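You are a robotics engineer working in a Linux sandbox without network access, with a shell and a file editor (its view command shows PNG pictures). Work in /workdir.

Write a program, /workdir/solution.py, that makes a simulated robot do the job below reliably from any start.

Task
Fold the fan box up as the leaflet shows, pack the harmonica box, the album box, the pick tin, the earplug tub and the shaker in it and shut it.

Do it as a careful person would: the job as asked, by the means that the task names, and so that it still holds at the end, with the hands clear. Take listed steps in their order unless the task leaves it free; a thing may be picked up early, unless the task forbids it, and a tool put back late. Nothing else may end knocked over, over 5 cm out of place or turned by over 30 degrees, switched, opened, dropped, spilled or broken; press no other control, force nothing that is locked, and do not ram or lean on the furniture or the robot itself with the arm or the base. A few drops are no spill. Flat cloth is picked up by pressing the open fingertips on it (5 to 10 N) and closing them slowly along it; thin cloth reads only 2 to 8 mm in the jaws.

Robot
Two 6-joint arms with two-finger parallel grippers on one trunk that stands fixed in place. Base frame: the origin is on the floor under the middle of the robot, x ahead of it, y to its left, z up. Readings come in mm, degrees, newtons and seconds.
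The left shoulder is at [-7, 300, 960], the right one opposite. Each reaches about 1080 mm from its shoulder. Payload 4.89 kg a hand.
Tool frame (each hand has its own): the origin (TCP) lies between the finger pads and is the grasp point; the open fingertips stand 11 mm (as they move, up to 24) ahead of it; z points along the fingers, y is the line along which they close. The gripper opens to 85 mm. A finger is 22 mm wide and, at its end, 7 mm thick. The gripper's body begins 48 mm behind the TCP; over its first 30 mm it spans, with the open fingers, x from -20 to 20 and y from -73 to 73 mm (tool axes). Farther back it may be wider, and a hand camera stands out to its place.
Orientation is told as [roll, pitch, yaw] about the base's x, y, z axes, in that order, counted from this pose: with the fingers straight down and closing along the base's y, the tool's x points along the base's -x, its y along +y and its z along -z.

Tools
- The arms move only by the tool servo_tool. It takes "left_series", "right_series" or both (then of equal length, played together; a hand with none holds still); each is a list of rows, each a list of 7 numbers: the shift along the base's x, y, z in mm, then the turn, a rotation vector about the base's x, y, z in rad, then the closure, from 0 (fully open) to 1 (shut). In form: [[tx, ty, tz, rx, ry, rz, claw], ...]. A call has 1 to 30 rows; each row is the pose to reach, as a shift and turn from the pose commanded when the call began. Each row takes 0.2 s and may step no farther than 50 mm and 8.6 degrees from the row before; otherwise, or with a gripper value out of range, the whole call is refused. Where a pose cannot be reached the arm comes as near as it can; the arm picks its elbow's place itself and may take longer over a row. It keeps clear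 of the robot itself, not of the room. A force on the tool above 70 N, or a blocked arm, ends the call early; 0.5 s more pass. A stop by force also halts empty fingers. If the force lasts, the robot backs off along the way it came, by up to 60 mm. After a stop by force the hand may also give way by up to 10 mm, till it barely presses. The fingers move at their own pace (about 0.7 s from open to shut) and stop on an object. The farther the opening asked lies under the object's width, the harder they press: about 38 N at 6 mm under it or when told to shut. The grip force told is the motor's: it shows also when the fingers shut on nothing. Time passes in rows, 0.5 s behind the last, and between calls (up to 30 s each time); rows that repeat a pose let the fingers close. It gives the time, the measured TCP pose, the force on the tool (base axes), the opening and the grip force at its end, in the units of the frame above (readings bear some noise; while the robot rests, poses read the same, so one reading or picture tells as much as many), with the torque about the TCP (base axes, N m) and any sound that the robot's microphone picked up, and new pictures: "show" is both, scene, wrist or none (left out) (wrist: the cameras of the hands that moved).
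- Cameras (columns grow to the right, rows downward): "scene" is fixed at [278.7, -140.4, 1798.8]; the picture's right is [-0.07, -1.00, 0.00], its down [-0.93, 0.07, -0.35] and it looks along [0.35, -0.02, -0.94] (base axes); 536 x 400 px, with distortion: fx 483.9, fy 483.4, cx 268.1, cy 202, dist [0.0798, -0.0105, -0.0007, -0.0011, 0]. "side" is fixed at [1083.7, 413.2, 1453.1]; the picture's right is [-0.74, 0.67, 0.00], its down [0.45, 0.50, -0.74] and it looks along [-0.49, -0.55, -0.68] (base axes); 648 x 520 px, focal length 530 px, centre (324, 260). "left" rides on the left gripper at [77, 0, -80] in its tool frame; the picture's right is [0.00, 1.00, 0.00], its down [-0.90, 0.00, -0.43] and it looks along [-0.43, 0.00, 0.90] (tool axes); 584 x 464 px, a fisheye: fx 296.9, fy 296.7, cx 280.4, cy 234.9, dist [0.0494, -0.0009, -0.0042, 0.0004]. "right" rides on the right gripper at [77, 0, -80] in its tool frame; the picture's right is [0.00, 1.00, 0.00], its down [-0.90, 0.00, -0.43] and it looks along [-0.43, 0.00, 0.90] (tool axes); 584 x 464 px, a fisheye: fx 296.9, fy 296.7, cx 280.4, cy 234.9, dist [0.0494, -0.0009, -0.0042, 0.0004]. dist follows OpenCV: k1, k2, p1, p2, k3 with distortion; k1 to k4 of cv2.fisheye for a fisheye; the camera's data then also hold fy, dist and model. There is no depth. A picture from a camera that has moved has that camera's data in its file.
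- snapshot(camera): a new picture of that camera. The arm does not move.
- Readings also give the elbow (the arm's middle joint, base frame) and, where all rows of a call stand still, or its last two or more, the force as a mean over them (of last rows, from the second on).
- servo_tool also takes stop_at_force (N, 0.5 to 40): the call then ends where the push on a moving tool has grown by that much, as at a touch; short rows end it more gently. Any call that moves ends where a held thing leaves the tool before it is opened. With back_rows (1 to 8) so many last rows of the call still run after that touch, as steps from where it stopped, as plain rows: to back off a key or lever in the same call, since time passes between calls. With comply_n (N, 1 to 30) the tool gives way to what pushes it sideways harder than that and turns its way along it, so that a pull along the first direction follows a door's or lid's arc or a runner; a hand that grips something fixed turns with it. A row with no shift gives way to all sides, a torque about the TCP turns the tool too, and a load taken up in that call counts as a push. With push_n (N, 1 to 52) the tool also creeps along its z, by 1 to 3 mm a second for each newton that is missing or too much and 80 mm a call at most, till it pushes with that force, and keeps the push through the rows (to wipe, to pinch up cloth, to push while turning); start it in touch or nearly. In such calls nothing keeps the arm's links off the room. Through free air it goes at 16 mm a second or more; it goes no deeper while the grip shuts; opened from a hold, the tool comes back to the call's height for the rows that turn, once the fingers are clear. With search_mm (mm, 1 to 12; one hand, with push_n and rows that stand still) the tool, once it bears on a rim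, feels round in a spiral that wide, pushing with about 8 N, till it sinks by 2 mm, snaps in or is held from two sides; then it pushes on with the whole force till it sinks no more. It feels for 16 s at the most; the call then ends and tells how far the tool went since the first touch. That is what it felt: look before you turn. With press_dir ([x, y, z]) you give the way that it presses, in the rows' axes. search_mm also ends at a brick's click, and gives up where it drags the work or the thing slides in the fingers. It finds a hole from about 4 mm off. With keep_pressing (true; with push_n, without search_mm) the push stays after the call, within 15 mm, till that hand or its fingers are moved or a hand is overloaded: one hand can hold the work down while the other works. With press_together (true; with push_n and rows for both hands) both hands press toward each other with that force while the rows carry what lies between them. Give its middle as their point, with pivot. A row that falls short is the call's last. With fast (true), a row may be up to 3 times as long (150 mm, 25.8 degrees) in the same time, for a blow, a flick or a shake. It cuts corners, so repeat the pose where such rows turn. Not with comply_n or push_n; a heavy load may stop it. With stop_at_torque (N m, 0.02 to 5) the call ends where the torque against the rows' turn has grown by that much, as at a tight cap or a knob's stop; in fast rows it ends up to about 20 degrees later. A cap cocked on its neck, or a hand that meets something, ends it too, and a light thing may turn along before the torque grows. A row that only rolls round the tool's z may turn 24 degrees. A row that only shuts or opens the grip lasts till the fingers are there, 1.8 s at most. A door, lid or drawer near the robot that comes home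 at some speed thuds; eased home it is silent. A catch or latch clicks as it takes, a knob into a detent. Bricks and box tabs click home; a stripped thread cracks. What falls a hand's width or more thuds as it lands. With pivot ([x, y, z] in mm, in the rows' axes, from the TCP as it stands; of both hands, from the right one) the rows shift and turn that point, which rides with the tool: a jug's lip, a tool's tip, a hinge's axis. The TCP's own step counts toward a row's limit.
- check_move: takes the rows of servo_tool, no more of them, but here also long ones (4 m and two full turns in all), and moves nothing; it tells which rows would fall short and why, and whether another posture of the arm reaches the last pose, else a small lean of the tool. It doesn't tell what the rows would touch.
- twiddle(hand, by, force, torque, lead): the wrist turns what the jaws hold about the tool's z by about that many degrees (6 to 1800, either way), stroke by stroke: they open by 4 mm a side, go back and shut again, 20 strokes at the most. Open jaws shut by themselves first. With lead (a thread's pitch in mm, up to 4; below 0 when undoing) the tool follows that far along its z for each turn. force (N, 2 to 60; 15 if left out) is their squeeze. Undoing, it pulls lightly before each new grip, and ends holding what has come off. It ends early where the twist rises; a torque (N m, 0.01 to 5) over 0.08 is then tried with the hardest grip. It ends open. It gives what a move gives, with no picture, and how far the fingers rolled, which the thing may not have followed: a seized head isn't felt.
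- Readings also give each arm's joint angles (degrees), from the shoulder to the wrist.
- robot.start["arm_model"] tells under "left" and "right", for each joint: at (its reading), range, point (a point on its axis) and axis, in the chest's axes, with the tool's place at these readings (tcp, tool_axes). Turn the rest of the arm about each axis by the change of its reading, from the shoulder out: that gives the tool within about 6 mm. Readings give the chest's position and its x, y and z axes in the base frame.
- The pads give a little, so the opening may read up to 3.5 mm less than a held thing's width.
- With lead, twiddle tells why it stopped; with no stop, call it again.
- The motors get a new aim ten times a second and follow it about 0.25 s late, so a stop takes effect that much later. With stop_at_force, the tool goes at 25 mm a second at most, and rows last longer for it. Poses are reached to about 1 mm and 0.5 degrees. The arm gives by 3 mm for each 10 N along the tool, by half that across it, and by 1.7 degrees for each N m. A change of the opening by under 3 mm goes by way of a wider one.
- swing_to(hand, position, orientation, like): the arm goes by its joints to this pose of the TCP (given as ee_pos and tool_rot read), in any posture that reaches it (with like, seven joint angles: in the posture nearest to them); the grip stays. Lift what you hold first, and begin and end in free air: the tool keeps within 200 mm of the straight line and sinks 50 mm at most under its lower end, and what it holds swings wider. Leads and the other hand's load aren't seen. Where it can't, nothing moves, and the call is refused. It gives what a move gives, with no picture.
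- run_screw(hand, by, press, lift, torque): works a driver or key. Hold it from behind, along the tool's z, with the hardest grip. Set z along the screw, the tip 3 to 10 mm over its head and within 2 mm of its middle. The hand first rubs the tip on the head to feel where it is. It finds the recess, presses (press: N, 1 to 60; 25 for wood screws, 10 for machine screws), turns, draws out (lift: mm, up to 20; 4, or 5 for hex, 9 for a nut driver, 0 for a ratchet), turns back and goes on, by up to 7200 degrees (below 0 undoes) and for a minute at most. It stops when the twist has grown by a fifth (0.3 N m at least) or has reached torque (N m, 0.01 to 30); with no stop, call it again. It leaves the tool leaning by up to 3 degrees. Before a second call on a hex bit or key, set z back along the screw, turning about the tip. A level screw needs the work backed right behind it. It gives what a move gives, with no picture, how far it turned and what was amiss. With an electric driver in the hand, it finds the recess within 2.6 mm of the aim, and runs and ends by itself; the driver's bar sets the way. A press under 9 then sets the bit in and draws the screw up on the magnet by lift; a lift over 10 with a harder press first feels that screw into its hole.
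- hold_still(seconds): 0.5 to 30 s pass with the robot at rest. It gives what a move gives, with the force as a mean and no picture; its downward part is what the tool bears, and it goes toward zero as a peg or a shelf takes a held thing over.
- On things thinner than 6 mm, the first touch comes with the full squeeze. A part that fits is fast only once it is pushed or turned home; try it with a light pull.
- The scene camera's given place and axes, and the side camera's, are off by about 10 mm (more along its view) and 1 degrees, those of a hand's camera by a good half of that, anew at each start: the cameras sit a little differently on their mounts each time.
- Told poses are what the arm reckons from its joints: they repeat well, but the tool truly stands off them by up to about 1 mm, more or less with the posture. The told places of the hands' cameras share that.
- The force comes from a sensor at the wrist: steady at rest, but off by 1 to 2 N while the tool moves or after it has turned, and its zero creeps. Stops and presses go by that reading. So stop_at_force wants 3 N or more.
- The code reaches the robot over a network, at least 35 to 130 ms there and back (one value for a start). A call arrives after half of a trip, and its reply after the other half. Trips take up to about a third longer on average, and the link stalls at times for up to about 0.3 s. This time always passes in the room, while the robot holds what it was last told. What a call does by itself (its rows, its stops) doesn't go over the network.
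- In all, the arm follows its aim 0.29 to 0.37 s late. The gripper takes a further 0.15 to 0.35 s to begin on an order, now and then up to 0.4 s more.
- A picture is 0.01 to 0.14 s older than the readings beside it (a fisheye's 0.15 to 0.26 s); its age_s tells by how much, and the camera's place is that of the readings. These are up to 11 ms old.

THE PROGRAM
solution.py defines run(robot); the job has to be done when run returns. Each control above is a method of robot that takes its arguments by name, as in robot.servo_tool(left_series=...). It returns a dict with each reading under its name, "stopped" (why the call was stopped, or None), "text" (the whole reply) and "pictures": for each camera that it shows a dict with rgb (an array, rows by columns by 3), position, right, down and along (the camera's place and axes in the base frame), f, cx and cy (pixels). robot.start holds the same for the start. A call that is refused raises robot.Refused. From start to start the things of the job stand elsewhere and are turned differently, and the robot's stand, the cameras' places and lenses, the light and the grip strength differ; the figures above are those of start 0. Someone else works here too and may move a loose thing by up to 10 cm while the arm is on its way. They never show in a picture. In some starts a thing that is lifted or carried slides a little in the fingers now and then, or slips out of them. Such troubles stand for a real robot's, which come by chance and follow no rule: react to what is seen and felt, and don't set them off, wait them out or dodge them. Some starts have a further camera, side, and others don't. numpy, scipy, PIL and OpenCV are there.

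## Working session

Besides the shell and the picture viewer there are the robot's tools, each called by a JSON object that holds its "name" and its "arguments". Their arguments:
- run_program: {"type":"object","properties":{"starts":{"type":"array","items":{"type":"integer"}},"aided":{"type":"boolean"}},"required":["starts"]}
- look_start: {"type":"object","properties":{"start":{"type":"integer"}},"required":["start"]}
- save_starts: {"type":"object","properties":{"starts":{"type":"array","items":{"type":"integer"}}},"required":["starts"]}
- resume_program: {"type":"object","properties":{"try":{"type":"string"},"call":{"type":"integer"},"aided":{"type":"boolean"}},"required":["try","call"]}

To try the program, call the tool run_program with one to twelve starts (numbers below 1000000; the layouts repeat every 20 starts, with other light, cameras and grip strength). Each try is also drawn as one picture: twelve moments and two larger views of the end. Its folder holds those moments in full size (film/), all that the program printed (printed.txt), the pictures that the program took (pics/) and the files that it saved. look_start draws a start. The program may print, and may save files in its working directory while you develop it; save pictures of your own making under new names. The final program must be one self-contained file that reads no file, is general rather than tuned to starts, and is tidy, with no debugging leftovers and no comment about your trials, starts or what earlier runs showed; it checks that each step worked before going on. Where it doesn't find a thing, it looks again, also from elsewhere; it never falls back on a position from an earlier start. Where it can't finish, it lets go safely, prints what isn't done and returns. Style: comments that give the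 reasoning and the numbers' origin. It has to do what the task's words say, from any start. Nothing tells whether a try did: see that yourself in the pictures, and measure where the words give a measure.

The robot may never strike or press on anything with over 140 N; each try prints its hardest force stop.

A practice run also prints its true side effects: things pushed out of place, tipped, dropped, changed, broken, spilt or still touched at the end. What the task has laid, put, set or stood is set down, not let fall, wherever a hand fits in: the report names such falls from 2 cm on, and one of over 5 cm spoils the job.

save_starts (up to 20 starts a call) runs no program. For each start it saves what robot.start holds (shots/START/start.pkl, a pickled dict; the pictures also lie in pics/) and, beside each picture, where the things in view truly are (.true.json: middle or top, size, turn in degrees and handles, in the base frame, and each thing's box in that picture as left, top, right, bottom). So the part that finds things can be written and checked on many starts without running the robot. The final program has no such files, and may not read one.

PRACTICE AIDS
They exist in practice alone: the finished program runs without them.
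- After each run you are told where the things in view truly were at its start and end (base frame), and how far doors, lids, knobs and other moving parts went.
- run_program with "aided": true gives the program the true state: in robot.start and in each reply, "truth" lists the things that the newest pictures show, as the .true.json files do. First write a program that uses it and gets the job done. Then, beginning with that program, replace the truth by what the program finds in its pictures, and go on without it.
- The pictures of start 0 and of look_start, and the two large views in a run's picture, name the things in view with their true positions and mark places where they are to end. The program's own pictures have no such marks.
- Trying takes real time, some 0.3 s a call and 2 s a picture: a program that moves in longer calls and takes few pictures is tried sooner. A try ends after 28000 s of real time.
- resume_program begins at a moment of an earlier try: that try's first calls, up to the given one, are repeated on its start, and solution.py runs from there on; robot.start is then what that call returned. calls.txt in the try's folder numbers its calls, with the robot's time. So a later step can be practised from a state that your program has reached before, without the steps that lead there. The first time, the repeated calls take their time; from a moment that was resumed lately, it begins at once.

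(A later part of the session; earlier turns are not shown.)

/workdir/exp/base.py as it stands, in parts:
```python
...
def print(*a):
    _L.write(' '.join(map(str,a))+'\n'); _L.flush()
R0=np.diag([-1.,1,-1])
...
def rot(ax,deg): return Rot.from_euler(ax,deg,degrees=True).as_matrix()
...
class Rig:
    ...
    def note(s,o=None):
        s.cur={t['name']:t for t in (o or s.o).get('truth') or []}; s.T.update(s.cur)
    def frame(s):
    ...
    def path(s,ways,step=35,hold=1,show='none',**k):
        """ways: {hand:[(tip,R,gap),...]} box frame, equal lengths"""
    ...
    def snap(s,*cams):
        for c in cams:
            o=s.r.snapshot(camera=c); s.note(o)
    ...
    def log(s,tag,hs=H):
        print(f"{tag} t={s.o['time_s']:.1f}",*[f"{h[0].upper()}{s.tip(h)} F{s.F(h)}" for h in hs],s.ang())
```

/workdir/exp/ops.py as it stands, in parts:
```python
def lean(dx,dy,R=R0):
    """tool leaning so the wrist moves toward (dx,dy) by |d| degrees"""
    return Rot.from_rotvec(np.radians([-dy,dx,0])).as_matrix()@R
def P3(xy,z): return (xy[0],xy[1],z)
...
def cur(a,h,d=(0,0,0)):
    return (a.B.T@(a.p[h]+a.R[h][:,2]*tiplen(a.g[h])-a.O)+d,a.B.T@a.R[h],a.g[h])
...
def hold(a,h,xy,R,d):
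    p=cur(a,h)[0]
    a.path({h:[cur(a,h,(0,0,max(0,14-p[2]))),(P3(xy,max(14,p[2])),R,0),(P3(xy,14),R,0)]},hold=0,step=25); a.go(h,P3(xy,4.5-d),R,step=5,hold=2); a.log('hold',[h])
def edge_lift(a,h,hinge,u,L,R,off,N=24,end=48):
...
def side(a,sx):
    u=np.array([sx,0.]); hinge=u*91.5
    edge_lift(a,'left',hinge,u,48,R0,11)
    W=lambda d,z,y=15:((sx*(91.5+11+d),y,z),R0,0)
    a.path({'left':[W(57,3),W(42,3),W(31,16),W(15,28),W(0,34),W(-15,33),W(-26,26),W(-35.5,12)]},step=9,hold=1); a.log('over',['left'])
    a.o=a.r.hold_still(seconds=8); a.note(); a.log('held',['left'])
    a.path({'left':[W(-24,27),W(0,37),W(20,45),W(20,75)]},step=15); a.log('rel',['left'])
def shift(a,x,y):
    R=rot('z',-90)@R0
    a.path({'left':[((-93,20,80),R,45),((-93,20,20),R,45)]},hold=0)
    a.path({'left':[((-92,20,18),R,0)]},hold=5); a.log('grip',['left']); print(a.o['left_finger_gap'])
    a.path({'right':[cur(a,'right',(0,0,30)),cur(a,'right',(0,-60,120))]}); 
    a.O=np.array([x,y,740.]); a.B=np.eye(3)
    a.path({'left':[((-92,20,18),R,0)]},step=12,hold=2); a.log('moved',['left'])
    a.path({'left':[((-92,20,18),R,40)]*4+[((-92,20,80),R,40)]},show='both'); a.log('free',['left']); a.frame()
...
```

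```bash
cd /workdir && ./lg | cut -c1-220; ./vw - side left right
```

```text
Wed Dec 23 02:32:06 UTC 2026
runs/017_start3
frame [576.8  19.8 740. ] 1.22
hold t=8.0 R[ 10.2 -10.4   3.8] F[-9.3 -1.5 39.6]  box[577, 20, 741] 1 t0
touch t=11.5 L[-87.4   0.    2.3] F[-1.   0.4  3.5]  box[577, 20, 741] 1 t0
low t=15.0 L[-156.9   -0.     0.5] F[-0.2 -0.1  1.3]  box[577, 20, 741] 1 t0
press t=16.9 L[-149.1   -0.     0.6] F[-18.9   0.9   3.3] R[ 11.3 -10.4   3.8] F[ 2.5 -0.6 35.8]  box[578, 20, 741] 1 t0
lift t=19.4 L[-135.2    0.2   31.6] F[-22.8   3.7  12.4] R[ 13.1 -10.5   3.9] F[ 7.8 -0.6 34.1] LS=41 box[579, 20, 741] 1 t0
rel t=22.0 L[-159.    -0.4    3.1] F[0.3 0.4 0.3] LS=16 box[579, 20, 741] 1 t0
over t=26.3 L[-71.1  14.3  19.4] F[-16.8   2.4  20.7] LS=147 LFE=-27 LBE=-27 box[581, 20, 741] 1 t0
held t=34.9 L[-68.4  14.4  14.4] F[-7.7  0.7 10. ] LS=158 LFE=-68 LBE=-68 box[581, 20, 741] 1 t0
rel t=37.6 L[-122.8   14.9   75.4] F[-0.7 -0.6 -0.4] LS=93 LFE=-37 LBE=-37 box[581, 20, 741] 1 t0
hold t=41.3 R[ 29.9 -60.3   4. ] F[-3.  -0.8 10.9] LS=93 LFE=-37 LBE=-37 box[579, 20, 741] 1 t0
grip t=47.0 L[-89.9  19.1  17.4] F[ 1.9  1.3 -3.8] LS=89 LFE=-37 LBE=-37 box[578, 19, 742] 1 t0
2.9
moved t=51.5 L[-91.9  19.8  17.7] F[-0.3  1.8 -3.7] LS=90 LFE=-37 LBE=-37 box[549, 90, 742] 0 t0
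free t=53.6 L[-92.2  19.6  79.8] F[-0.9  1.9 -4.8] LS=90 LFE=-37 LBE=-37 box[549, 90, 741] 0 t0
frame [549.4  90.2 740. ] -0.16
hold t=63.4 R[-9.5 -9.9  3.9] F[-8.4 -4.  36.9] LS=90 LFE=-37 box[550, 90, 741] 0 t0
touch t=67.5 L[86.7 -0.2  2.5] F[-0.6  0.4  5.2] LS=90 LFE=-37 box[550, 90, 741] 0 t0
low t=70.1 L[156.3  -0.2   0.8] F[-0.2  0.2  0.5] LS=90 LFE=-37 box[550, 90, 741] 0 t0
press t=72.0 L[150.6  -0.1   3.3] F[22.3 -1.5  0.9] R[-9.2 -9.7  3.9] F[-14.2  -3.8  39.2] LS=90 RS=2 LFE=-37 box[550, 90, 741] 0 t0
lift t=74.6 L[135.2  -0.2  35.7] F[14.8  0.3  8.1] R[-9.3 -9.7  3.8] F[-13.6  -3.2  38.9] LS=90 RS=47 LFE=-37 box[550, 90, 741] 0 t0
rel t=77.1 L[159.5  -0.3   3.1] F[ 0.2 -0.6  0.6] LS=90 RS=19 LFE=-37 box[550, 91, 741] 0 t0
over t=81.5 L[73.9 15.  21.8] F[12.   1.6 18.3] LS=90 RS=146 LFE=-37 RFE=-23 RBE=-23 box[550, 91, 741] 0 t0
held t=90.2 L[70.5 14.9 16.3] F[ 7.9 -0.7  8.9] LS=90 RS=157 LFE=-37 RFE=-65 RBE=-65 box[550, 91, 741] 0 t0
rel t=92.9 L[122.2  15.   75. ] F[-0.8 -0.3  0.2] LS=90 RS=92 LFE=-37 RFE=-34 RBE=-34 box[550, 91, 741] 0 t0
hold t=96.8 R[  0.2 -49.7   4. ] F[-5.9 -1.7 23.9] LS=90 RS=92 LFE=-37 RFE=-34 RBE=-34 box[549, 90, 741] 0 t0
frame [549.2  90.2 740. ] 0.0
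ear0 t=100.3 L[140.6 129.1  25.8] F[-0.9  1.6 -3.9] LS=90 RS=92 LFE=-37 RFE=-34 RBE=-34 box[549, 90, 741] 0 t0
ear2 t=106.0 L[109.7  64.8  26.2] F[-0.8  2.9 -3.2] LS=90 RS=86 LFE=-37 RFE=-34 RBE=157 box[549, 90, 741] 0 t0
ear3 t=109.2 L[85.7 61.  26.1] F[-0.5  1.2 -3.8] LS=90 RS=89 LFE=-37 RFE=-34 RBE=164 box[549, 90, 741] 0 t0
16.0 0.4
ear4 t=111.9 L[ 97.1 103.4  75.3] F[-0.7  1.9 -4.7] LS=90 RS=84 LFE=-37 RFE=-34 RBE=93 box[549, 90, 741] 0 t0
ear0 t=114.6 L[-140.8  128.9   26.1] F[-0.6  2.1 -3.6] LS=90 RS=84 LFE=-37 RFE=-34 LBE=-37 box[549, 90, 741] 0 t0
ear2 t=120.5 L[-109.4   65.    25.3] F[ 0.   2.1 -3.8] LS=88 RS=84 LFE=-37 RFE=-34 LBE=158 box[549, 90, 741] 0 t0
ear3 t=123.6 L[-85.4  61.4  25.8] F[-0.9  2.  -4.3] LS=89 RS=84 LFE=-37 RFE=-34 LBE=163 box[549, 90, 741] 0 t0
16.4 0.0
ear4 t=126.4 L[-97.7 103.   74.5] F[-0.3  1.7 -4.5] LS=86 RS=84 LFE=-37 RFE=-34 LBE=92 box[549, 90, 741] 0 t0
frame [549.4  90.4 740. ] 0.3
hold t=135.1 L[ 1.  45.2  3.5] F[-11.3  -0.3  37.3] LS=86 RS=84 RFE=-34 LBE=92 RBE=93 box[549, 90, 741] 0 t0
ear0 t=137.2 R[ 140.3 -129.5   26.7] F[-0.9  1.5 -1.2] LS=86 RS=84 RFE=-34 LBE=92 RBE=93 box[549, 90, 741] 0 t0
ear2 t=143.8 R[109.3 -65.4  26.2] F[-2.4  1.3 -1.6] LS=86 RS=86 RFE=156 LBE=92 RBE=93 box[550, 90, 741] 0 t0
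ear3 t=146.9 R[ 86.2 -61.7  25.7] F[ 0.3  0.8 -2.8] LS=86 RS=88 RFE=164 LBE=92 RBE=93 box[550, 90, 741] 0 t0
16.0 1.1
ear4 t=149.7 R[  97.6 -103.5   75. ] F[-0.5  1.5 -1.8] LS=86 RS=85 RFE=94 LBE=92 RBE=93 box[550, 90, 741] 0 t0
ear0 t=152.4 R[-140.3 -129.9   26. ] F[-1.   1.6 -2. ] LS=86 RS=85 LFE=-36 LBE=92 RBE=93 box[550, 90, 741] 0 t0
ear2 t=158.2 R[-109.9  -65.5   25.7] F[-0.3  1.  -2. ] LS=88 RS=85 LFE=157 LBE=92 RBE=93 box[550, 90, 741] 0 t0
ear3 t=161.3 R[-85.  -61.3  25.8] F[-1.7  1.4 -2.1] LS=89 RS=85 LFE=163 LBE=92 RBE=93 box[550, 90, 741] 0 t0
16.4 0.4
ear4 t=164.1 R[ -96.9 -104.2   74.7] F[-0.7  1.5 -1.6] LS=84 RS=85 LFE=92 LBE=92 RBE=93 box[550, 90, 741] 0 t0
frame [549.8  90.4 740. ] 0.15
touch t=169.3 R[   0.4 -140.     2.6] F[-1.7  0.8  4.1] RS=85 LFE=92 RFE=94 LBE=92 RBE=93 box[550, 90, 741] 0 t0
low t=172.1 R[   0.8 -214.7    0.5] F[-0.9  1.5 -2.3] LS=84 RS=85 LFE=92 LBE=92 RBE=93 box[550, 90, 741] 0 t0
press t=174.0 L[ 1.6 45.5  3.5] F[-8.1  5.1 36.1] R[   0.  -208.2   -0. ] F[ -0.8 -11.8  -0.8] LS=84 RS=85 LFE=92 LBE=92 RBE=93 box[550, 90, 741] 0 t0
lift t=177.9 L[ 1.7 46.   3.4] F[-5.4  7.3 35. ] R[   0.5 -189.1   39.3] F[ -2.6 -10.3   6.9] LS=84 RS=85 LFE=92 LBE=92 RBE=93 WT=15 IW=39 box[550, 91, 741] 0 t0
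rel t=180.4 R[   0.4 -217.7    2.9] F[-1.3  1.3 -1.8] LS=84 RS=85 LFE=92 LBE=92 RBE=93 WT=1 IW=14 box[550, 91, 741] 0 t0
(-196, 5, 35) t=184.8 R[   0.7 -197.8    5.2] F[-0.4 -4.3  1.8] LS=84 RS=85 LFE=92 LBE=92 RBE=93 WT=1 IW=14 box[550, 91, 741] 0 t0
(-90, 80, 10) t=191.1 R[  0.7 -90.6  80.8] F[ 1.2 -1.2  2.6] RS=85 LFE=92 RFE=94 LBE=92 RBE=93 FW=71 WT=16 IW=47 box[550, 91, 741] 0 t0
(-68, 72, 0) t=193.3 R[  0.8 -68.1  73.3] F[ 0.7 -0.6  3.1] RS=85 LFE=92 RFE=94 LBE=92 RBE=93 FW=87 WT=17 IW=50 box[550, 91, 741] 0 t0
(-68, 72, 0, 50) t=195.8 R[  0.4 -93.   73.1] F[-0.2  0.3  3. ] RS=85 LFE=92 RFE=94 LBE=92 RBE=93 FW=90 WT=15 IW=48 box[550, 91, 741] 0 t0
(-62, 62, 0, 50) t=197.3 R[  0.3 -87.1  63.9] F[ 1.3 -0.4  3.9] RS=85 LFE=93 RFE=94 LBE=92 RBE=93 FW=91 WT=18 IW=58 box[550, 91, 741] 0 t0
(-60, 52, 0, 48) t=199.4 R[  0.4 -83.6  53.1] F[0.1 0.2 4.2] RS=84 LFE=93 RFE=94 LBE=92 RBE=93 FW=91 WT=20 IW=74 box[551, 91, 741] 0 t0
(-60, 42, 0, 42) t=201.6 R[  0.7 -81.2  43.2] F[-0.2 -0.1  4. ] RS=84 LFE=93 RFE=94 LBE=92 RBE=93 FW=91 WT=19 IW=92 box[551, 91, 741] 0 t0
(-66, 32, 0, 33) t=204.2 R[  0.  -81.7  33. ] F[0.2 0.8 3.5] RS=85 LFE=89 RFE=90 LBE=92 RBE=93 FW=88 WT=17 IW=112 box[551, 91, 741] 0 t0
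(-76, 26, 0, 22) t=205.6 R[  0.2 -85.6  27.1] F[-0.1  5.9  2.1] RS=86 LFE=90 RFE=90 LBE=92 RBE=93 FW=90 WT=18 IW=127 box[551, 91, 741] 0 t0
(-84, 24, 0, 14) t=208.3 R[  0.4 -89.   25.7] F[-0.7  8.7  3.7] RS=87 LFE=90 RFE=90 LBE=92 RBE=93 FW=90 WT=35 IW=125 box[551, 91, 741] 0 t0
(-90, 24, 0, 7) t=210.8 R[  0.3 -92.3  23.7] F[-0.2  7.3  1.8] RS=87 LFE=90 RFE=90 LBE=92 RBE=93 FW=91 WT=53 IW=123 box[551, 91, 741] 0 t0
time_s: 210.8
left_ee_pos: [551.5, 150.3, 763.2]
left_tool_rot: [-35.6, -0.5, 0.3]
left_contact_force: [-3.4, 1.0, 36.0]
left_mean force: [-3.31, 0.86, 35.85]
left_moment: [-0.2, -0.09, 0.16]
left_finger_gap: 0.0
left_gripper_force: 26.7
left_joint angles: [-0.6, 32.7, 0.0, 123.4, 156.4, 54.4, -0.3]
left_elbow: [289.8, 415.0, 1317.9]
right_ee_pos: [550.3, -1.9, 788.2]
right_tool_rot: [0.0, -0.2, 0.3]
right_contact_force: [0.0, 5.5, 0.4]
right_mean force: [-0.26, 7.34, 1.78]
right_moment: [-0.02, 0.02, -0.03]
right_finger_gap: 10.4
right_gripper_force: 15.2
right_joint angles: [28.5, 36.0, 0.0, 98.4, 134.5, 90.1, 28.1]
right_elbow: [276.0, -295.0, 1304.1]
right joints allow a turn about the tool's z of: [140.0, -200.0]
chest position: [-0.6, -0.1, 960.0]
chest axes: [[1.0, 0.0, 0.0007], [0.0, 1.0, 0.0001], [-0.0007, -0.0001, 1.0]]
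(-93.3, 24, 0, 0) t=212.9 R[  0.4 -93.1  23. ] F[-0.2  4.8 -0.3] RS=88 LFE=90 RFE=90 LBE=92 RBE=93 FW=91 WT=58 IW=122 box[551, 91, 741] 0 t0
time_s: 212.9
left_ee_pos: [551.5, 150.3, 763.2]
left_tool_rot: [-35.6, -0.5, 0.3]
left_contact_force: [-3.2, 1.1, 36.1]
left_mean force: [-3.47, 1.03, 36.1]
left_moment: [-0.21, -0.08, 0.16]
left_finger_gap: 0.0
left_gripper_force: 27.1
left_joint angles: [-0.6, 32.7, 0.0, 123.4, 156.4, 54.4, -0.3]
left_elbow: [289.8, 415.0, 1317.9]
right_ee_pos: [550.4, -2.6, 787.5]
right_tool_rot: [-0.2, -0.2, 0.3]
right_contact_force: [-0.4, 4.7, -0.4]
right_mean force: [-0.19, 4.84, -0.29]
right_moment: [-0.18, -0.02, -0.04]
right_finger_gap: 9.2
right_gripper_force: 35.2
right_joint angles: [28.5, 36.1, 0.0, 98.3, 134.5, 90.2, 28.2]
right_elbow: [277.1, -294.9, 1304.0]
right joints allow a turn about the tool's z of: [140.0, -200.0]
chest position: [-0.6, -0.2, 960.0]
chest axes: [[1.0, 0.0, 0.0007], [0.0, 1.0, 0.0001], [-0.0007, -0.0001, 1.0]]
(-70, 24, 0, 46) t=214.7 R[  0.6 -93.4  24.4] F[0.7 1.6 1.6] RS=88 LFE=89 RFE=89 LBE=92 RBE=93 FW=87 WT=41 IW=104 box[551, 91, 741] 0 t0
```

View /workdir/view/a.png

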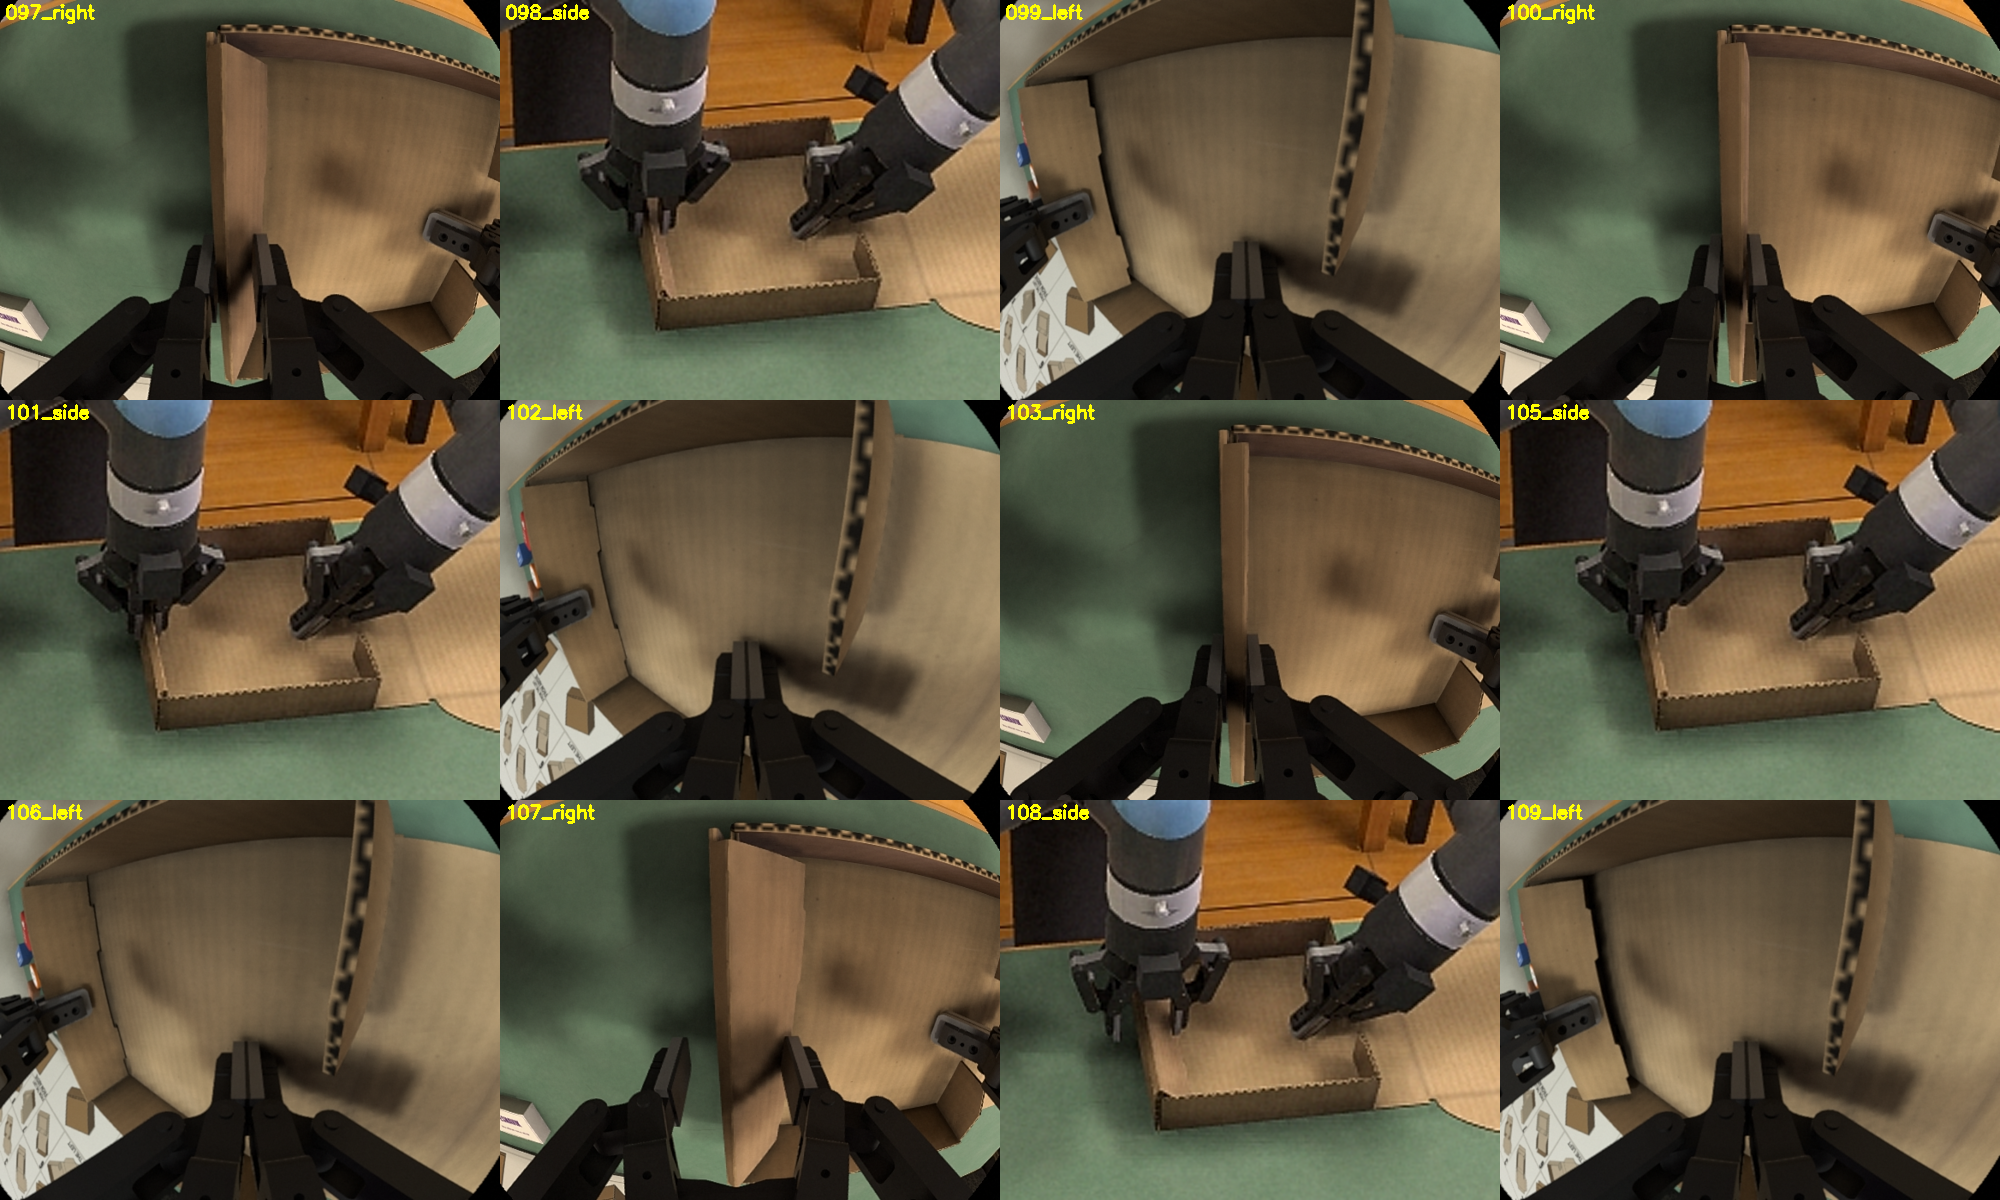

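```bash
cd /workdir
cat >> exp/ops.py <<'EOF'
def flap(a,hinge,u,L,R,end=145,wait=0):
    hinge=np.array(hinge,float);u=np.array(u,float)
    edge_lift(a,'left',hinge,u,L,R,11)
    W=lambda d,z:(P3(hinge+u*(11+d),z),R,0); k=L/48; r=L-9; q=np.radians(end)
    a.path({'left':[W(L+9,3),W(42*k,3),W(31*k,16*k),W(15*k,28*k),W(0,34*k),W(-15*k,33*k),W(-26*k,26*k),W(r*np.cos(q),r*np.sin(q))]},step=9,hold=1); a.log('over',['left'])
    if wait: a.o=a.r.hold_still(seconds=wait); a.note(); a.log('held',['left'])
    a.path({'left':[W(-24*k,27*k),W(0,37*k),W(20,45),W(20,75)]},step=15,show='wrist'); a.log('rel',['left'])
EOF
cat > exp/e5.py <<'EOF'
def run(robot):
    a=Rig(robot)
    RR=lean(0,-35); RL=lean(0,35); R9=rot('z',90)@R0; RM=rot('z',-90)@R0
    W=lambda z,g,y=-93.3:((0,y,z),R0,g)
    def go(*w,**k):
        a.path({'right':[W(*x) for x in w]},step=3,hold=2,**k); a.log(str(w[-1]),['right']); print(a.o['right_finger_gap'],a.o['right_gripper_force'])
    go((19,7)); go((14,7),show='wrist')
    if a.T['fan box wall top']['now']<80:
        go((14,0)); go((8,0)); go((2,0),show='wrist')
    a.snap('left')
    go((16,16),(16,16),(16,30),(16,30),show='wrist')
    if a.T['fan box wall top']['now']<70: return
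    go((22,30),(22,0),(22,0),(22,0))
    a.path({'left':[cur(a,'left',(0,0,30)),((0,100,100),RL,0),((-50,200,120),R0,0)]})
    a.O=np.array([550,-20,740.]); a.B=np.eye(3)
    a.path({'right':[W(22,0)]},step=12); a.path({'right':[W(22,30)]*3+[W(80,30)]},show='both'); a.snap('left'); a.frame()
    a.path({'left':[((-80,270,100),R0,0)]*2,'right':[((0,50,100),RR,0),((0,200,60),RR,0)]})
    hold(a,'right',(10,235),RR,17)
    flap(a,(-86.7,248),(-1,0),39.8,R0)
    hold(a,'right',(-10,235),RR,17); a.frame()
    a.path({'left':[((-80,330,100),R0,0),((80,330,100),R0,0)]})
    flap(a,(86.7,248),(1,0),39.8,R0)
    hold(a,'right',(0,215),RR,17); a.frame()
    a.path({'left':[((80,330,100),R0,0),((0,340,100),RM,0)]})
    flap(a,(0,327.5),(0,1),38.5,RM,end=155,wait=5)
    a.path({'right':[cur(a,'right',(0,0,30)),((0,200,70),RR,0),((0,30,80),RR,0)],'left':[cur(a,'left'),((0,370,80),RM,0),((0,370,80),RM,0)]},show='both'); a.frame(); a.snap('side')
    hold(a,'right',(0,0),lean(0,-15),11)
    V=lambda q,r,dz:((0,96.6+11+r*np.cos(np.radians(q)),max(1.2,r*np.sin(np.radians(q))+dz)),RM,0)
    a.path({'left':[((0,370,20),RM,0)]}); a.path({'left':[V(0,260,0),V(0,229,0)]},step=8,hold=2); a.log('lid0')
    for q,r,dz in((8,229,0),(20,229,-1),(35,229,-4),(50,229,-10),(65,229,-18),(80,229,-22),(95,229,-22),(102,229,-22)):
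        a.path({'left':[V(q-4,r,dz),V(q,r,dz)]},step=15,hold=1); a.log(f'lid{q}',['left'])
    a.o=a.r.hold_still(seconds=5); a.note(); a.snap('side')
    a.path({'left':[V(q,229,-22) for q in (90,75,60,45,35)]},step=25,show='both'); a.log('lidrel'); a.snap('side')
EOF
./mk exp/ops.py exp/e5.py; ./res 017 210.8; sed -n 70,90p runs/017_start3/calls.txt
```

```text
/workdir/runs/017_start3 210.8 ['78', '210.8', 's', 'servo_tool']
70 201.8 s snapshot
71 204.2 s servo_tool
72 205.6 s servo_tool
73 205.7 s snapshot
74 205.8 s snapshot
75 208.3 s servo_tool
76 208.4 s snapshot
77 208.5 s snapshot
78 210.8 s servo_tool
79 211.0 s snapshot
80 211.1 s snapshot
81 212.9 s servo_tool
82 213.0 s snapshot
83 213.1 s snapshot
84 214.7 s servo_tool
85 214.8 s snapshot
86 214.9 s snapshot
```

{"name": "resume_program", "arguments": {"try": "017_start3", "call": 78, "aided": true}}

```text
start 3: the program ran to its end; ended at 222 s after 7 calls; force stops 0; side effects: fan box is still touched; fan box inner is still touched; picture: runs/018_start3/film.png
truly, at the start (base frame, mm): fan box middle [577.0, 20.0, 741.0], turned 1.0 degrees; harmonica box middle [567.0, -400.0, 751.0], turned 107.0 degrees; fan box inside top [577.0, 21.0, 743.0], turned 1.0 degrees; album box middle [662.0, -233.0, 749.0], turned 90.0 degrees; pick tin middle [511.0, -273.0, 749.0], turned -18.0 degrees; earplug tub middle [584.0, -268.0, 750.0], turned -86.0 degrees; shaker middle [647.0, -404.0, 751.0], turned -58.0 degrees; fan box left side middle [461.0, 17.0, 741.0], turned to 0.0 degrees (shut 90.0, open 0.0); fan box back wall middle [574.0, 140.0, 741.0], turned to -0.0 degrees (shut 90.0, open 0.0); fan box right side middle [692.0, 22.0, 741.0], turned to 0.0 degrees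 (shut 90.0, open 0.0); fan box left back ear middle [459.0, 137.0, 741.0], turned to 0.0 degrees (shut 90.0, open 0.0); fan box front wall middle [579.0, -101.0, 741.0], turned to -0.0 degrees (shut 90.0, open 0.0); fan box right back ear middle [689.0, 142.0, 741.0], turned to 0.0 degrees (shut 90.0, open 0.0); fan box wall top middle [580.0, -128.0, 741.0], turned to -0.0 degrees (shut 90.0, open 0.0); fan box left front ear middle [464.0, -105.0, 741.0], turned to -0.0 degrees (shut 90.0, open 0.0); fan box right front ear middle [695.0, -100.0, 741.0], turned to -0.0 degrees (shut 90.0, open 0.0)
truly, at the end (base frame, mm): fan box middle [551.0, 91.0, 741.0], turned 0.0 degrees; harmonica box middle [567.0, -400.0, 751.0], turned 107.0 degrees; fan box inside top [551.0, 92.0, 743.0], turned 0.0 degrees; album box middle [662.0, -233.0, 749.0], turned 90.0 degrees; pick tin middle [511.0, -273.0, 749.0], turned -18.0 degrees; earplug tub middle [584.0, -268.0, 750.0], turned -86.0 degrees; shaker middle [647.0, -404.0, 751.0], turned -58.0 degrees; fan box wall top middle [551.0, -4.0, 792.0], turned to 50.0 degrees (shut 90.0, open 0.0); fan box inner wall middle [551.0, 6.0, 772.0], turned to 111.7 degrees (shut 90.0, open 0.0); fan box front wall middle [551.0, -6.0, 766.0], turned to 89.1 degrees (shut 90.0, open 0.0); fan box left front ear middle [488.0, -3.0, 767.0], turned to 89.5 degrees (shut 90.0, open 0.0); fan box right front ear middle [614.0, -2.0, 767.0], turned to 89.5 degrees (shut 90.0, open 0.0); fan box back wall middle [550.0, 211.0, 742.0], turned to 0.3 degrees (shut 90.0, open 0.0); fan box right back ear middle [616.0, 183.0, 766.0], turned to 93.0 degrees (shut 90.0, open 0.0); fan box left back ear middle [485.0, 183.0, 766.0], turned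 to 92.0 degrees (shut 90.0, open 0.0); fan box right side middle [643.0, 91.0, 766.0], turned to 88.0 degrees (shut 90.0, open 0.0)
truly, parts that move: fan box left side turns from 90 (shut) to 0 (open) degrees: 0 at the start, 0 to 157.6 on the way, 84.4 at the end; fan box back wall turns from 90 (shut) to 0 (open) degrees: -0 at the start, -0.4 to 0.3 on the way, 0.3 at the end; fan box right side turns from 90 (shut) to 0 (open) degrees: 0 at the start, 0 to 156.6 on the way, 88 at the end; fan box left back ear turns from 90 (shut) to 0 (open) degrees: 0 at the start, -68.1 to 163 on the way, 92 at the end; fan box front wall turns from 90 (shut) to 0 (open) degrees: -0 at the start, -0.1 to 90.8 on the way, 89.1 at the end; fan box right back ear turns from 90 (shut) to 0 (open) degrees: 0 at the start, -64.8 to 163.9 on the way, 93 at the end; fan box wall top turns from 90 (shut) to 0 (open) degrees: -0 at the start, -0 to 60.8 on the way, 50 at the end; fan box left front ear turns from 90 (shut) to 0 (open) degrees: -0 at the start, -68.1 to 162.6 on the way, 89.5 at the end
```

```bash
cd /workdir && ./lg | cut -c1-220; ./vw - side left right
```

```text
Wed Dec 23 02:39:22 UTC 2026
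runs/018_start3
(19, 7) t=212.4 R[  0.4 -93.   22.9] F[-3.2  2.4 10.6] RS=88 LFE=90 RFE=90 LBE=92 RBE=93 FW=91 WT=58 IW=121 box[551, 91, 741] 0 t0
9.2 11.8
(14, 7) t=213.9 R[  1.2 -93.2  20.4] F[-2.5 -0.5 15.2] RS=88 LFE=90 RFE=90 LBE=92 RBE=93 FW=90 WT=60 IW=120 box[551, 91, 741] 0 t0
9.2 11.6
(14, 0) t=215.5 R[  1.3 -93.2  20.1] F[-2.  -0.5 14.6] RS=88 LFE=90 RFE=90 LBE=92 RBE=93 FW=90 WT=60 IW=119 box[551, 91, 741] 0 t0
9.2 34.9
(8, 0) t=217.3 R[  1.3 -93.2  20.1] F[-6.1 -3.1 29.2] RS=88 LFE=90 RFE=90 LBE=92 RBE=93 FW=90 WT=60 IW=119 box[551, 91, 741] 0 t0
9.2 34.9
(2, 0) t=219.0 R[  1.4 -93.2  19.9] F[-9.5 -5.  42.8] RS=88 LFE=90 RFE=90 LBE=92 RBE=93 FW=90 WT=61 IW=119 box[551, 91, 741] 0 t0
9.2 34.8
(16, 30) t=222.1 R[  0.4 -93.3  16.6] F[1.4 2.6 1.4] RS=88 LFE=90 RFE=90 LBE=92 RBE=93 FW=89 WT=50 IW=112 box[551, 91, 741] 0 t0
30.1 0.4
```

```bash
cd /workdir && python3 - <<'EOF'
s=open('exp/e5.py').read()
i=s.index("    go((19,7))"); j=s.index("    if a.T['fan box wall top']['now']<70")
s=s[:i]+'''    a.path({'right':[W(24,16),W(24,16),((60,-92,24),R0,16),((60,-93,24),R0,11)]},step=15,hold=3); a.log('slid',['right'])
    RP=lean(-25,0,RM)
    a.path({'left':[cur(a,'left',(0,0,25)),((0,30,80),RL,0),((-70,-30,85),RP,0),((-70,-92,70),RP,0),((-70,-92,60),RP,0)]},show='both'); a.log('above'); a.snap('side')
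    for z in (54,50,46,42):
        a.go('left',(-70,-92,z),RP,step=3,hold=2); a.log(f'press{z}'); print(a.o['right_finger_gap'],a.o['right_gripper_force'])
    a.snap('left','right')
    a.path({'right':[((60,-93,24),R0,0)]},hold=4); a.log('pinch')
    a.path({'right':[((60,-93,24),R0,30)]},hold=4); a.log('open')
    a.path({'left':[((-70,-92,70),RP,0),((-70,50,100),RP,0)]},show='both'); a.log('off')
    go((22,30),show='wrist')
'''+s[j:]
s=s.replace("a.path({'left':[cur(a,'left',(0,0,30)),((0,100,100),RL,0),((-50,200,120),R0,0)]})","a.path({'left':[((-50,200,120),R0,0)]})")
open('exp/e5.py','w').write(s)
EOF
./mk exp/ops.py exp/e5.py; ./res 017 210.8
```

```text
/workdir/runs/017_start3 210.8 ['78', '210.8', 's', 'servo_tool']
```

{"name": "resume_program", "arguments": {"try": "017_start3", "call": 78, "aided": true}}

```text
start 3: the program ran to its end; ended at 373 s after 71 calls; force stops 0; side effects: fan box is still touched; picture: runs/019_start3/film.png
truly, at the start (base frame, mm): fan box middle [577.0, 20.0, 741.0], turned 1.0 degrees; harmonica box middle [567.0, -400.0, 751.0], turned 107.0 degrees; fan box inside top [577.0, 21.0, 743.0], turned 1.0 degrees; album box middle [662.0, -233.0, 749.0], turned 90.0 degrees; pick tin middle [511.0, -273.0, 749.0], turned -18.0 degrees; earplug tub middle [584.0, -268.0, 750.0], turned -86.0 degrees; shaker middle [647.0, -404.0, 751.0], turned -58.0 degrees; fan box left side middle [461.0, 17.0, 741.0], turned to 0.0 degrees (shut 90.0, open 0.0); fan box back wall middle [574.0, 140.0, 741.0], turned to -0.0 degrees (shut 90.0, open 0.0); fan box right side middle [692.0, 22.0, 741.0], turned to 0.0 degrees (shut 90.0, open 0.0); fan box left back ear middle [459.0, 137.0, 741.0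], turned to 0.0 degrees (shut 90.0, open 0.0); fan box front wall middle [579.0, -101.0, 741.0], turned to -0.0 degrees (shut 90.0, open 0.0); fan box right back ear middle [689.0, 142.0, 741.0], turned to 0.0 degrees (shut 90.0, open 0.0); fan box wall top middle [580.0, -128.0, 741.0], turned to -0.0 degrees (shut 90.0, open 0.0); fan box left front ear middle [464.0, -105.0, 741.0], turned to -0.0 degrees (shut 90.0, open 0.0); fan box right front ear middle [695.0, -100.0, 741.0], turned to -0.0 degrees (shut 90.0, open 0.0)
truly, at the end (base frame, mm): fan box middle [556.0, -22.0, 741.0], turned 0.0 degrees; harmonica box middle [567.0, -400.0, 751.0], turned 107.0 degrees; fan box inside top [556.0, -21.0, 743.0], turned 0.0 degrees; album box middle [662.0, -233.0, 749.0], turned 90.0 degrees; pick tin middle [511.0, -273.0, 749.0], turned -18.0 degrees; earplug tub middle [584.0, -268.0, 750.0], turned -86.0 degrees; shaker middle [647.0, -404.0, 751.0], turned -58.0 degrees; fan box lid flap middle [556.0, 292.0, 810.0], turned to 93.1 degrees (shut 90.0, open 0.0); fan box inner wall middle [557.0, -112.0, 767.0], turned to 97.9 degrees (shut 90.0, open 0.0); fan box wall top middle [557.0, -116.0, 790.0], turned to 81.2 degrees (shut 90.0, open 0.0); fan box front wall middle [557.0, -119.0, 766.0], turned to 89.5 degrees (shut 90.0, open 0.0); fan box right side middle [648.0, -22.0, 766.0], turned to 88.8 degrees (shut 90.0, open 0.0); fan box left side middle [464.0, -22.0, 766.0], turned to 88.8 degrees (shut 90.0, open 0.0); fan box left front ear middle [494.0, -116.0, 766.0], turned to 89.6 degrees (shut 90.0, open 0.0); fan box right back ear middle [621.0, 70.0, 766.0], turned to 92.8 degrees (shut 90.0, open 0.0); fan box left back ear middle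 [491.0, 70.0, 766.0], turned to 91.8 degrees (shut 90.0, open 0.0)
truly, parts that move: fan box left side turns from 90 (shut) to 0 (open) degrees: 0 at the start, 0 to 88.9 on the way, 88.8 at the end; fan box back wall turns from 90 (shut) to 0 (open) degrees: -0 at the start, -1.8 to 0.4 on the way, 0 at the end; fan box right side turns from 90 (shut) to 0 (open) degrees: 0 at the start, 0 to 88.9 on the way, 88.8 at the end; fan box left back ear turns from 90 (shut) to 0 (open) degrees: 0 at the start, 0 to 92 on the way, 91.8 at the end; fan box front wall turns from 90 (shut) to 0 (open) degrees: -0 at the start, -0 to 90.6 on the way, 89.5 at the end; fan box right back ear turns from 90 (shut) to 0 (open) degrees: 0 at the start, 0 to 93 on the way, 92.8 at the end; fan box wall top turns from 90 (shut) to 0 (open) degrees: -0 at the start, -0 to 83.8 on the way, 81.2 at the end; fan box left front ear turns from 90 (shut) to 0 (open) degrees: -0 at the start, -0 to 90 on the way, 89.6 at the end
```

```bash
cd /workdir && ./lg | cut -c1-220; ./vw - side left right
```

```text
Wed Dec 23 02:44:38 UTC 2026
runs/019_start3
slid t=215.7 R[ 58.6 -91.6  23.5] F[-5.1  4.6  0.6] LS=88 RS=88 LFE=90 LBE=92 RBE=93 FW=90 WT=49 IW=122 box[551, 90, 741] 0 t0
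above t=220.6 L[-69.4 -92.   60.1] F[ 2.   1.2 -2.2] R[ 61.  -92.9  23.5] F[-0.2  0.3  0. ] LS=88 RS=88 LFE=90 LBE=92 RBE=93 FW=90 WT=49 IW=122 box[553, 89, 742] 0 t0
press54 t=222.5 L[-69.6 -91.6  55.3] F[1.4 1.4 1.1] R[ 61.  -92.8  23.5] F[0.5 0.3 0.1] LS=88 RS=88 LFE=90 LBE=92 RBE=93 FW=90 WT=49 IW=122 box[553, 89, 741] 0 t0
12.8 4.8
press50 t=224.0 L[-69.6 -91.8  54.7] F[0.4 2.8 8.7] R[ 61.1 -92.9  23.5] F[ 0.8 -0.   0.1] LS=88 RS=88 LFE=90 LBE=92 RBE=93 FW=90 WT=49 IW=122 box[553, 89, 742] 0 t0
12.4 4.8
press46 t=225.6 L[-69.6 -92.3  54.1] F[-0.8  4.  18.4] R[ 61.1 -93.1  23.5] F[ 1.5 -0.6 -0.2] LS=88 RS=88 LFE=90 LBE=92 RBE=93 FW=90 WT=51 IW=121 BW=-1 box[553, 89, 743] 1 t1
12.4 4.0
   ! ['stopped in row 4 (right hand): the held thing left the tool; the commanded pose is now the measured one'] 'stopped in row 4 (right hand): the held thing left the tool; the commanded pose is now the measured one'
press42 t=228.4 L[-69.6 -92.4  52.6] F[-1.9  5.8 25.8] R[ 60.6 -93.7  23.7] F[ 4.1 -0.8 -1.5] LS=88 RS=88 LFE=90 LBE=92 RBE=93 FW=90 WT=70 IW=105 BW=-1 box[553, 89, 743] 1 t1
12.1 2.4
pinch t=230.6 L[-69.6 -92.   52.4] F[-1.3  7.3 25.4] R[ 60.4 -93.8  23.7] F[ 1.4 -2.6 -0.3] LS=88 RS=88 LFE=90 LBE=92 RBE=93 FW=90 WT=72 IW=108 BW=-1 box[552, 89, 743] 1 t1
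   ! ['heard: click, click'] None
open t=232.9 L[-69.3 -92.8  51.3] F[-0.3  3.9 21.9] R[ 59.7 -93.3  23.8] F[0.2 0.5 0.3] LS=89 RS=89 LFE=90 LBE=92 RBE=93 FW=90 WT=84 IW=95 BW=-2 box[552, 89, 744] 1 t1
off t=235.1 L[-69.7  49.   98.7] F[ 1.8  0.9 -2.8] R[ 60.  -93.3  23.5] F[0.3 0.1 0.3] LS=89 RS=89 LBE=92 RBE=93 FW=89 WT=84 IW=95 box[552, 89, 742] 1 t0
(22, 30) t=241.3 R[  0.1 -93.5  22.3] F[0.6 0.4 0.2] LS=89 RS=89 LFE=90 LBE=92 RBE=93 FW=89 WT=84 IW=95 box[552, 89, 742] 1 t0
30.4 0.0
(22, 0) t=243.8 R[  0.1 -93.5  21.6] F[0.3 0.3 0.1] LS=89 RS=89 LFE=90 LBE=92 RBE=93 FW=90 WT=83 IW=97 box[553, 91, 742] 1 t0
9.5 35.2
frame [553.1 -20.3 740. ] 0.22
hold t=260.2 R[  9.8 234.6   3.6] F[-7. -5. 33.] LS=89 RS=89 LBE=92 RBE=93 box[553, -20, 742] 0 t0
touch t=263.5 L[-81.5 247.5   2.5] F[-0.7  0.9  8.9] LS=89 RS=89 LBE=92 RBE=93 box[553, -20, 742] 0 t0
low t=266.1 L[-143.9  247.4   -0.5] F[-0.1 -0.1  0.7] LS=89 RS=89 LBE=92 RBE=93 box[553, -20, 742] 0 t0
press t=268.0 L[-136.3  248.    -0.3] F[-19.5  -0.5   4.9] R[ 10.7 234.6   3.7] F[ 4.2 -2.5 30.4] LS=89 RS=89 LBE=92 RBE=93 box[554, -20, 742] 0 t0
lift t=270.6 L[-126.4  248.2   22.8] F[-25.9   3.3   9.1] R[ 13.7 234.3   3.9] F[12.2 -1.3 29.3] LS=89 RS=89 LBE=92 RBE=93 LW=35 box[556, -20, 742] 0 t0
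rel t=272.9 L[-146.9  246.8    1.8] F[ 0.1 -0.   0.4] LS=89 RS=89 LBE=92 RBE=93 LW=13 box[556, -20, 742] 0 t0
over t=276.7 L[-72.9 247.1  18.2] F[-4.2 -1.3  5.5] LS=89 RS=89 LBE=92 RBE=93 LW=141 box[557, -20, 742] 0 t0
rel t=279.2 L[-117.4  247.3   74.3] F[-0.2 -0.4 -0.5] LS=89 RS=89 LBE=92 RBE=93 LW=72 box[557, -20, 742] 0 t0
hold t=283.1 R[-10.2 234.5   3.9] F[-6.6 -5.4 33.2] LS=89 RS=89 LBE=92 RBE=93 LW=72 box[554, -20, 742] 0 t0
frame [554.4 -20.4 740. ] -0.14
touch t=289.1 L[ 81.8 247.3   2.1] F[-0.2  0.2  5.9] LS=89 RS=89 LBE=92 RBE=93 LW=72 box[554, -20, 742] 0 t0
low t=291.7 L[143.6 247.1  -0. ] F[-0.4 -0.3  0.4] LS=89 RS=89 LBE=92 RBE=93 LW=72 box[554, -20, 742] 0 t0
press t=293.6 L[137.5 247.6   2.1] F[23.7 -1.7 -0.3] R[-13.  234.8   3.9] F[-15.6  -5.6  35.7] LS=89 RS=89 LBE=92 RBE=93 LW=72 RW=4 box[555, -20, 742] 0 t0
lift t=296.3 L[125.8 247.8  28.8] F[16.9  0.5 10.3] R[-13.  234.8   4. ] F[-15.4  -5.2  34.7] LS=89 RS=89 LBE=92 RBE=93 LW=72 RW=47 box[555, -20, 742] 0 t0
rel t=298.7 L[146.5 247.    2.1] F[-0.4  0.7  0.5] LS=89 RS=89 LBE=92 RBE=93 LW=72 RW=20 box[555, -20, 742] 0 t0
over t=302.4 L[ 74.  247.4  18.5] F[3.6 0.1 2.7] LS=89 RS=89 LBE=92 RBE=93 LW=72 RW=146 box[555, -20, 742] 0 t0
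rel t=305.0 L[117.7 247.9  74. ] F[-0.1 -0.4  0.1] LS=89 RS=89 LBE=92 RBE=93 LW=72 RW=74 box[555, -20, 742] 0 t0
hold t=308.9 R[ -0.4 215.1   3.6] F[-7.6 -4.8 33.7] LS=89 RS=89 LBE=92 RBE=93 LW=72 RW=74 box[555, -20, 741] 0 t0
frame [554.8 -20.3 740. ] -0.05
touch t=316.3 L[ -0.2 322.2   2.1] F[-3.6  3.   3.5] LS=89 RS=89 LBE=92 RBE=93 LW=72 RW=74 box[555, -20, 742] 0 t0
low t=318.8 L[ -0.3 382.7  -0.7] F[-0.5  2.  -3.6] LS=89 RS=89 LBE=92 RBE=93 LW=72 RW=74 box[555, -20, 742] 0 t0
press t=320.8 L[  0.8 377.7  -0.3] F[ 0.  30.4 -4.2] R[  0.7 213.8   3.4] F[ -6.4 -15.   35.2] LS=89 RS=89 LBE=92 RBE=93 LW=72 RW=74 box[556, -22, 742] 0 t0
lift t=323.3 L[  0.8 365.6  28.7] F[-2.8 21.5 10. ] R[  0.8 213.8   3.4] F[ -5.1 -14.8  34.4] LS=89 RS=89 LBE=92 RBE=93 LW=72 RW=74 FL=47 box[556, -22, 742] 0 t0
rel t=325.6 L[ -0.2 385.4   2.4] F[-0.6  2.  -4.6] LS=89 RS=89 LBE=92 RBE=93 LW=72 RW=74 FL=20 box[556, -22, 742] 0 t0
over t=329.6 L[  0.1 311.9  12.6] F[-1.9  4.5 -1.4] LS=89 RS=89 LBE=92 RBE=93 LW=72 RW=74 FL=158 box[556, -22, 742] 0 t0
held t=335.2 L[  0.2 311.9  12.3] F[-1.6  4.5 -1.7] LS=89 RS=89 LBE=92 RBE=93 LW=72 RW=74 FL=159 box[556, -22, 742] 0 t0
rel t=337.8 L[ -0.4 357.8  74.1] F[-0.5  2.2 -3.7] LS=89 RS=89 LBE=92 RBE=93 LW=72 RW=74 FL=93 box[556, -21, 742] 0 t0
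frame [555.6 -21.8 740. ] -0.09
hold t=344.8 R[ 0.1 -0.5  2.3] F[-4.6 -2.5 21.4] LS=89 RS=89 LFE=90 LBE=92 RBE=93 FW=90 WT=81 IW=98 FL=93 box[556, -22, 741] 0 t0
lid0 t=348.6 L[  0.4 339.7   0.4] F[ 0.3 13.4 -3.8] R[ 0.4 -1.   2.3] F[-3.8 -4.  21.6] LS=89 RS=89 LFE=90 RBE=93 FW=90 WT=81 IW=98 FL=96 box[556, -22, 741] 0 t0
lid8 t=350.2 L[  0.  337.   30.8] F[ 0.6 11.  -3.4] LS=89 RS=89 LFE=90 RBE=93 FW=90 WT=81 IW=98 LID=7 FL=96 box[556, -22, 741] 0 t0
lid20 t=352.2 L[ -0.  324.5  77.7] F[ 0.7  9.3 -2.5] LS=89 RS=89 LFE=90 RBE=93 FW=90 WT=81 IW=98 LID=14 FL=96 box[556, -23, 741] 0 t0
lid35 t=354.1 L[ -0.2 295.5 126.3] F[ 0.9  3.8 -2.9] LS=89 RS=89 LFE=90 RBE=93 FW=90 WT=81 IW=98 LID=29 FL=96 box[556, -23, 741] 0 t0
lid50 t=356.0 L[ -0.4 254.8 164.3] F[-1.2  2.9 -4.7] LS=89 RS=89 LFE=90 RBE=93 FW=90 WT=81 IW=98 LID=44 FL=94 box[556, -22, 741] 0 t0
lid65 t=358.0 L[ -0.2 204.3 188.2] F[-0.7  3.3 -3.5] LS=89 RS=89 LFE=90 RBE=93 FW=90 WT=81 IW=98 LID=61 FL=94 box[556, -22, 741] 0 t0
lid80 t=359.9 L[ -0.4 146.7 202.4] F[-0.4  2.2 -3.6] LS=89 RS=89 LFE=90 LBE=92 RBE=93 FW=90 WT=81 IW=98 box[556, -22, 741] 0 t0
lid95 t=361.9 L[ -0.3  87.2 205.5] F[-1.4  2.1 -4.3] LS=89 RS=89 LFE=90 LBE=92 RBE=93 FW=90 WT=81 IW=98 box[556, -22, 741] 0 t0
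lid102 t=363.4 L[ -0.3  60.1 201.2] F[-0.8  2.4 -4.2] LS=89 RS=89 LFE=90 LBE=92 RBE=93 FW=90 WT=81 IW=98 box[556, -22, 741] 0 t0
lidrel t=372.7 L[ -0.4 295.1 108.4] F[-0.3  1.5 -3.6] R[ 1.1 -1.   2.6] F[-2.1 -3.6 21.3] LS=89 RS=89 LFE=90 LBE=92 RBE=93 FW=90 WT=81 IW=98 FL=93 box[556, -22, 741] 0 t0
```

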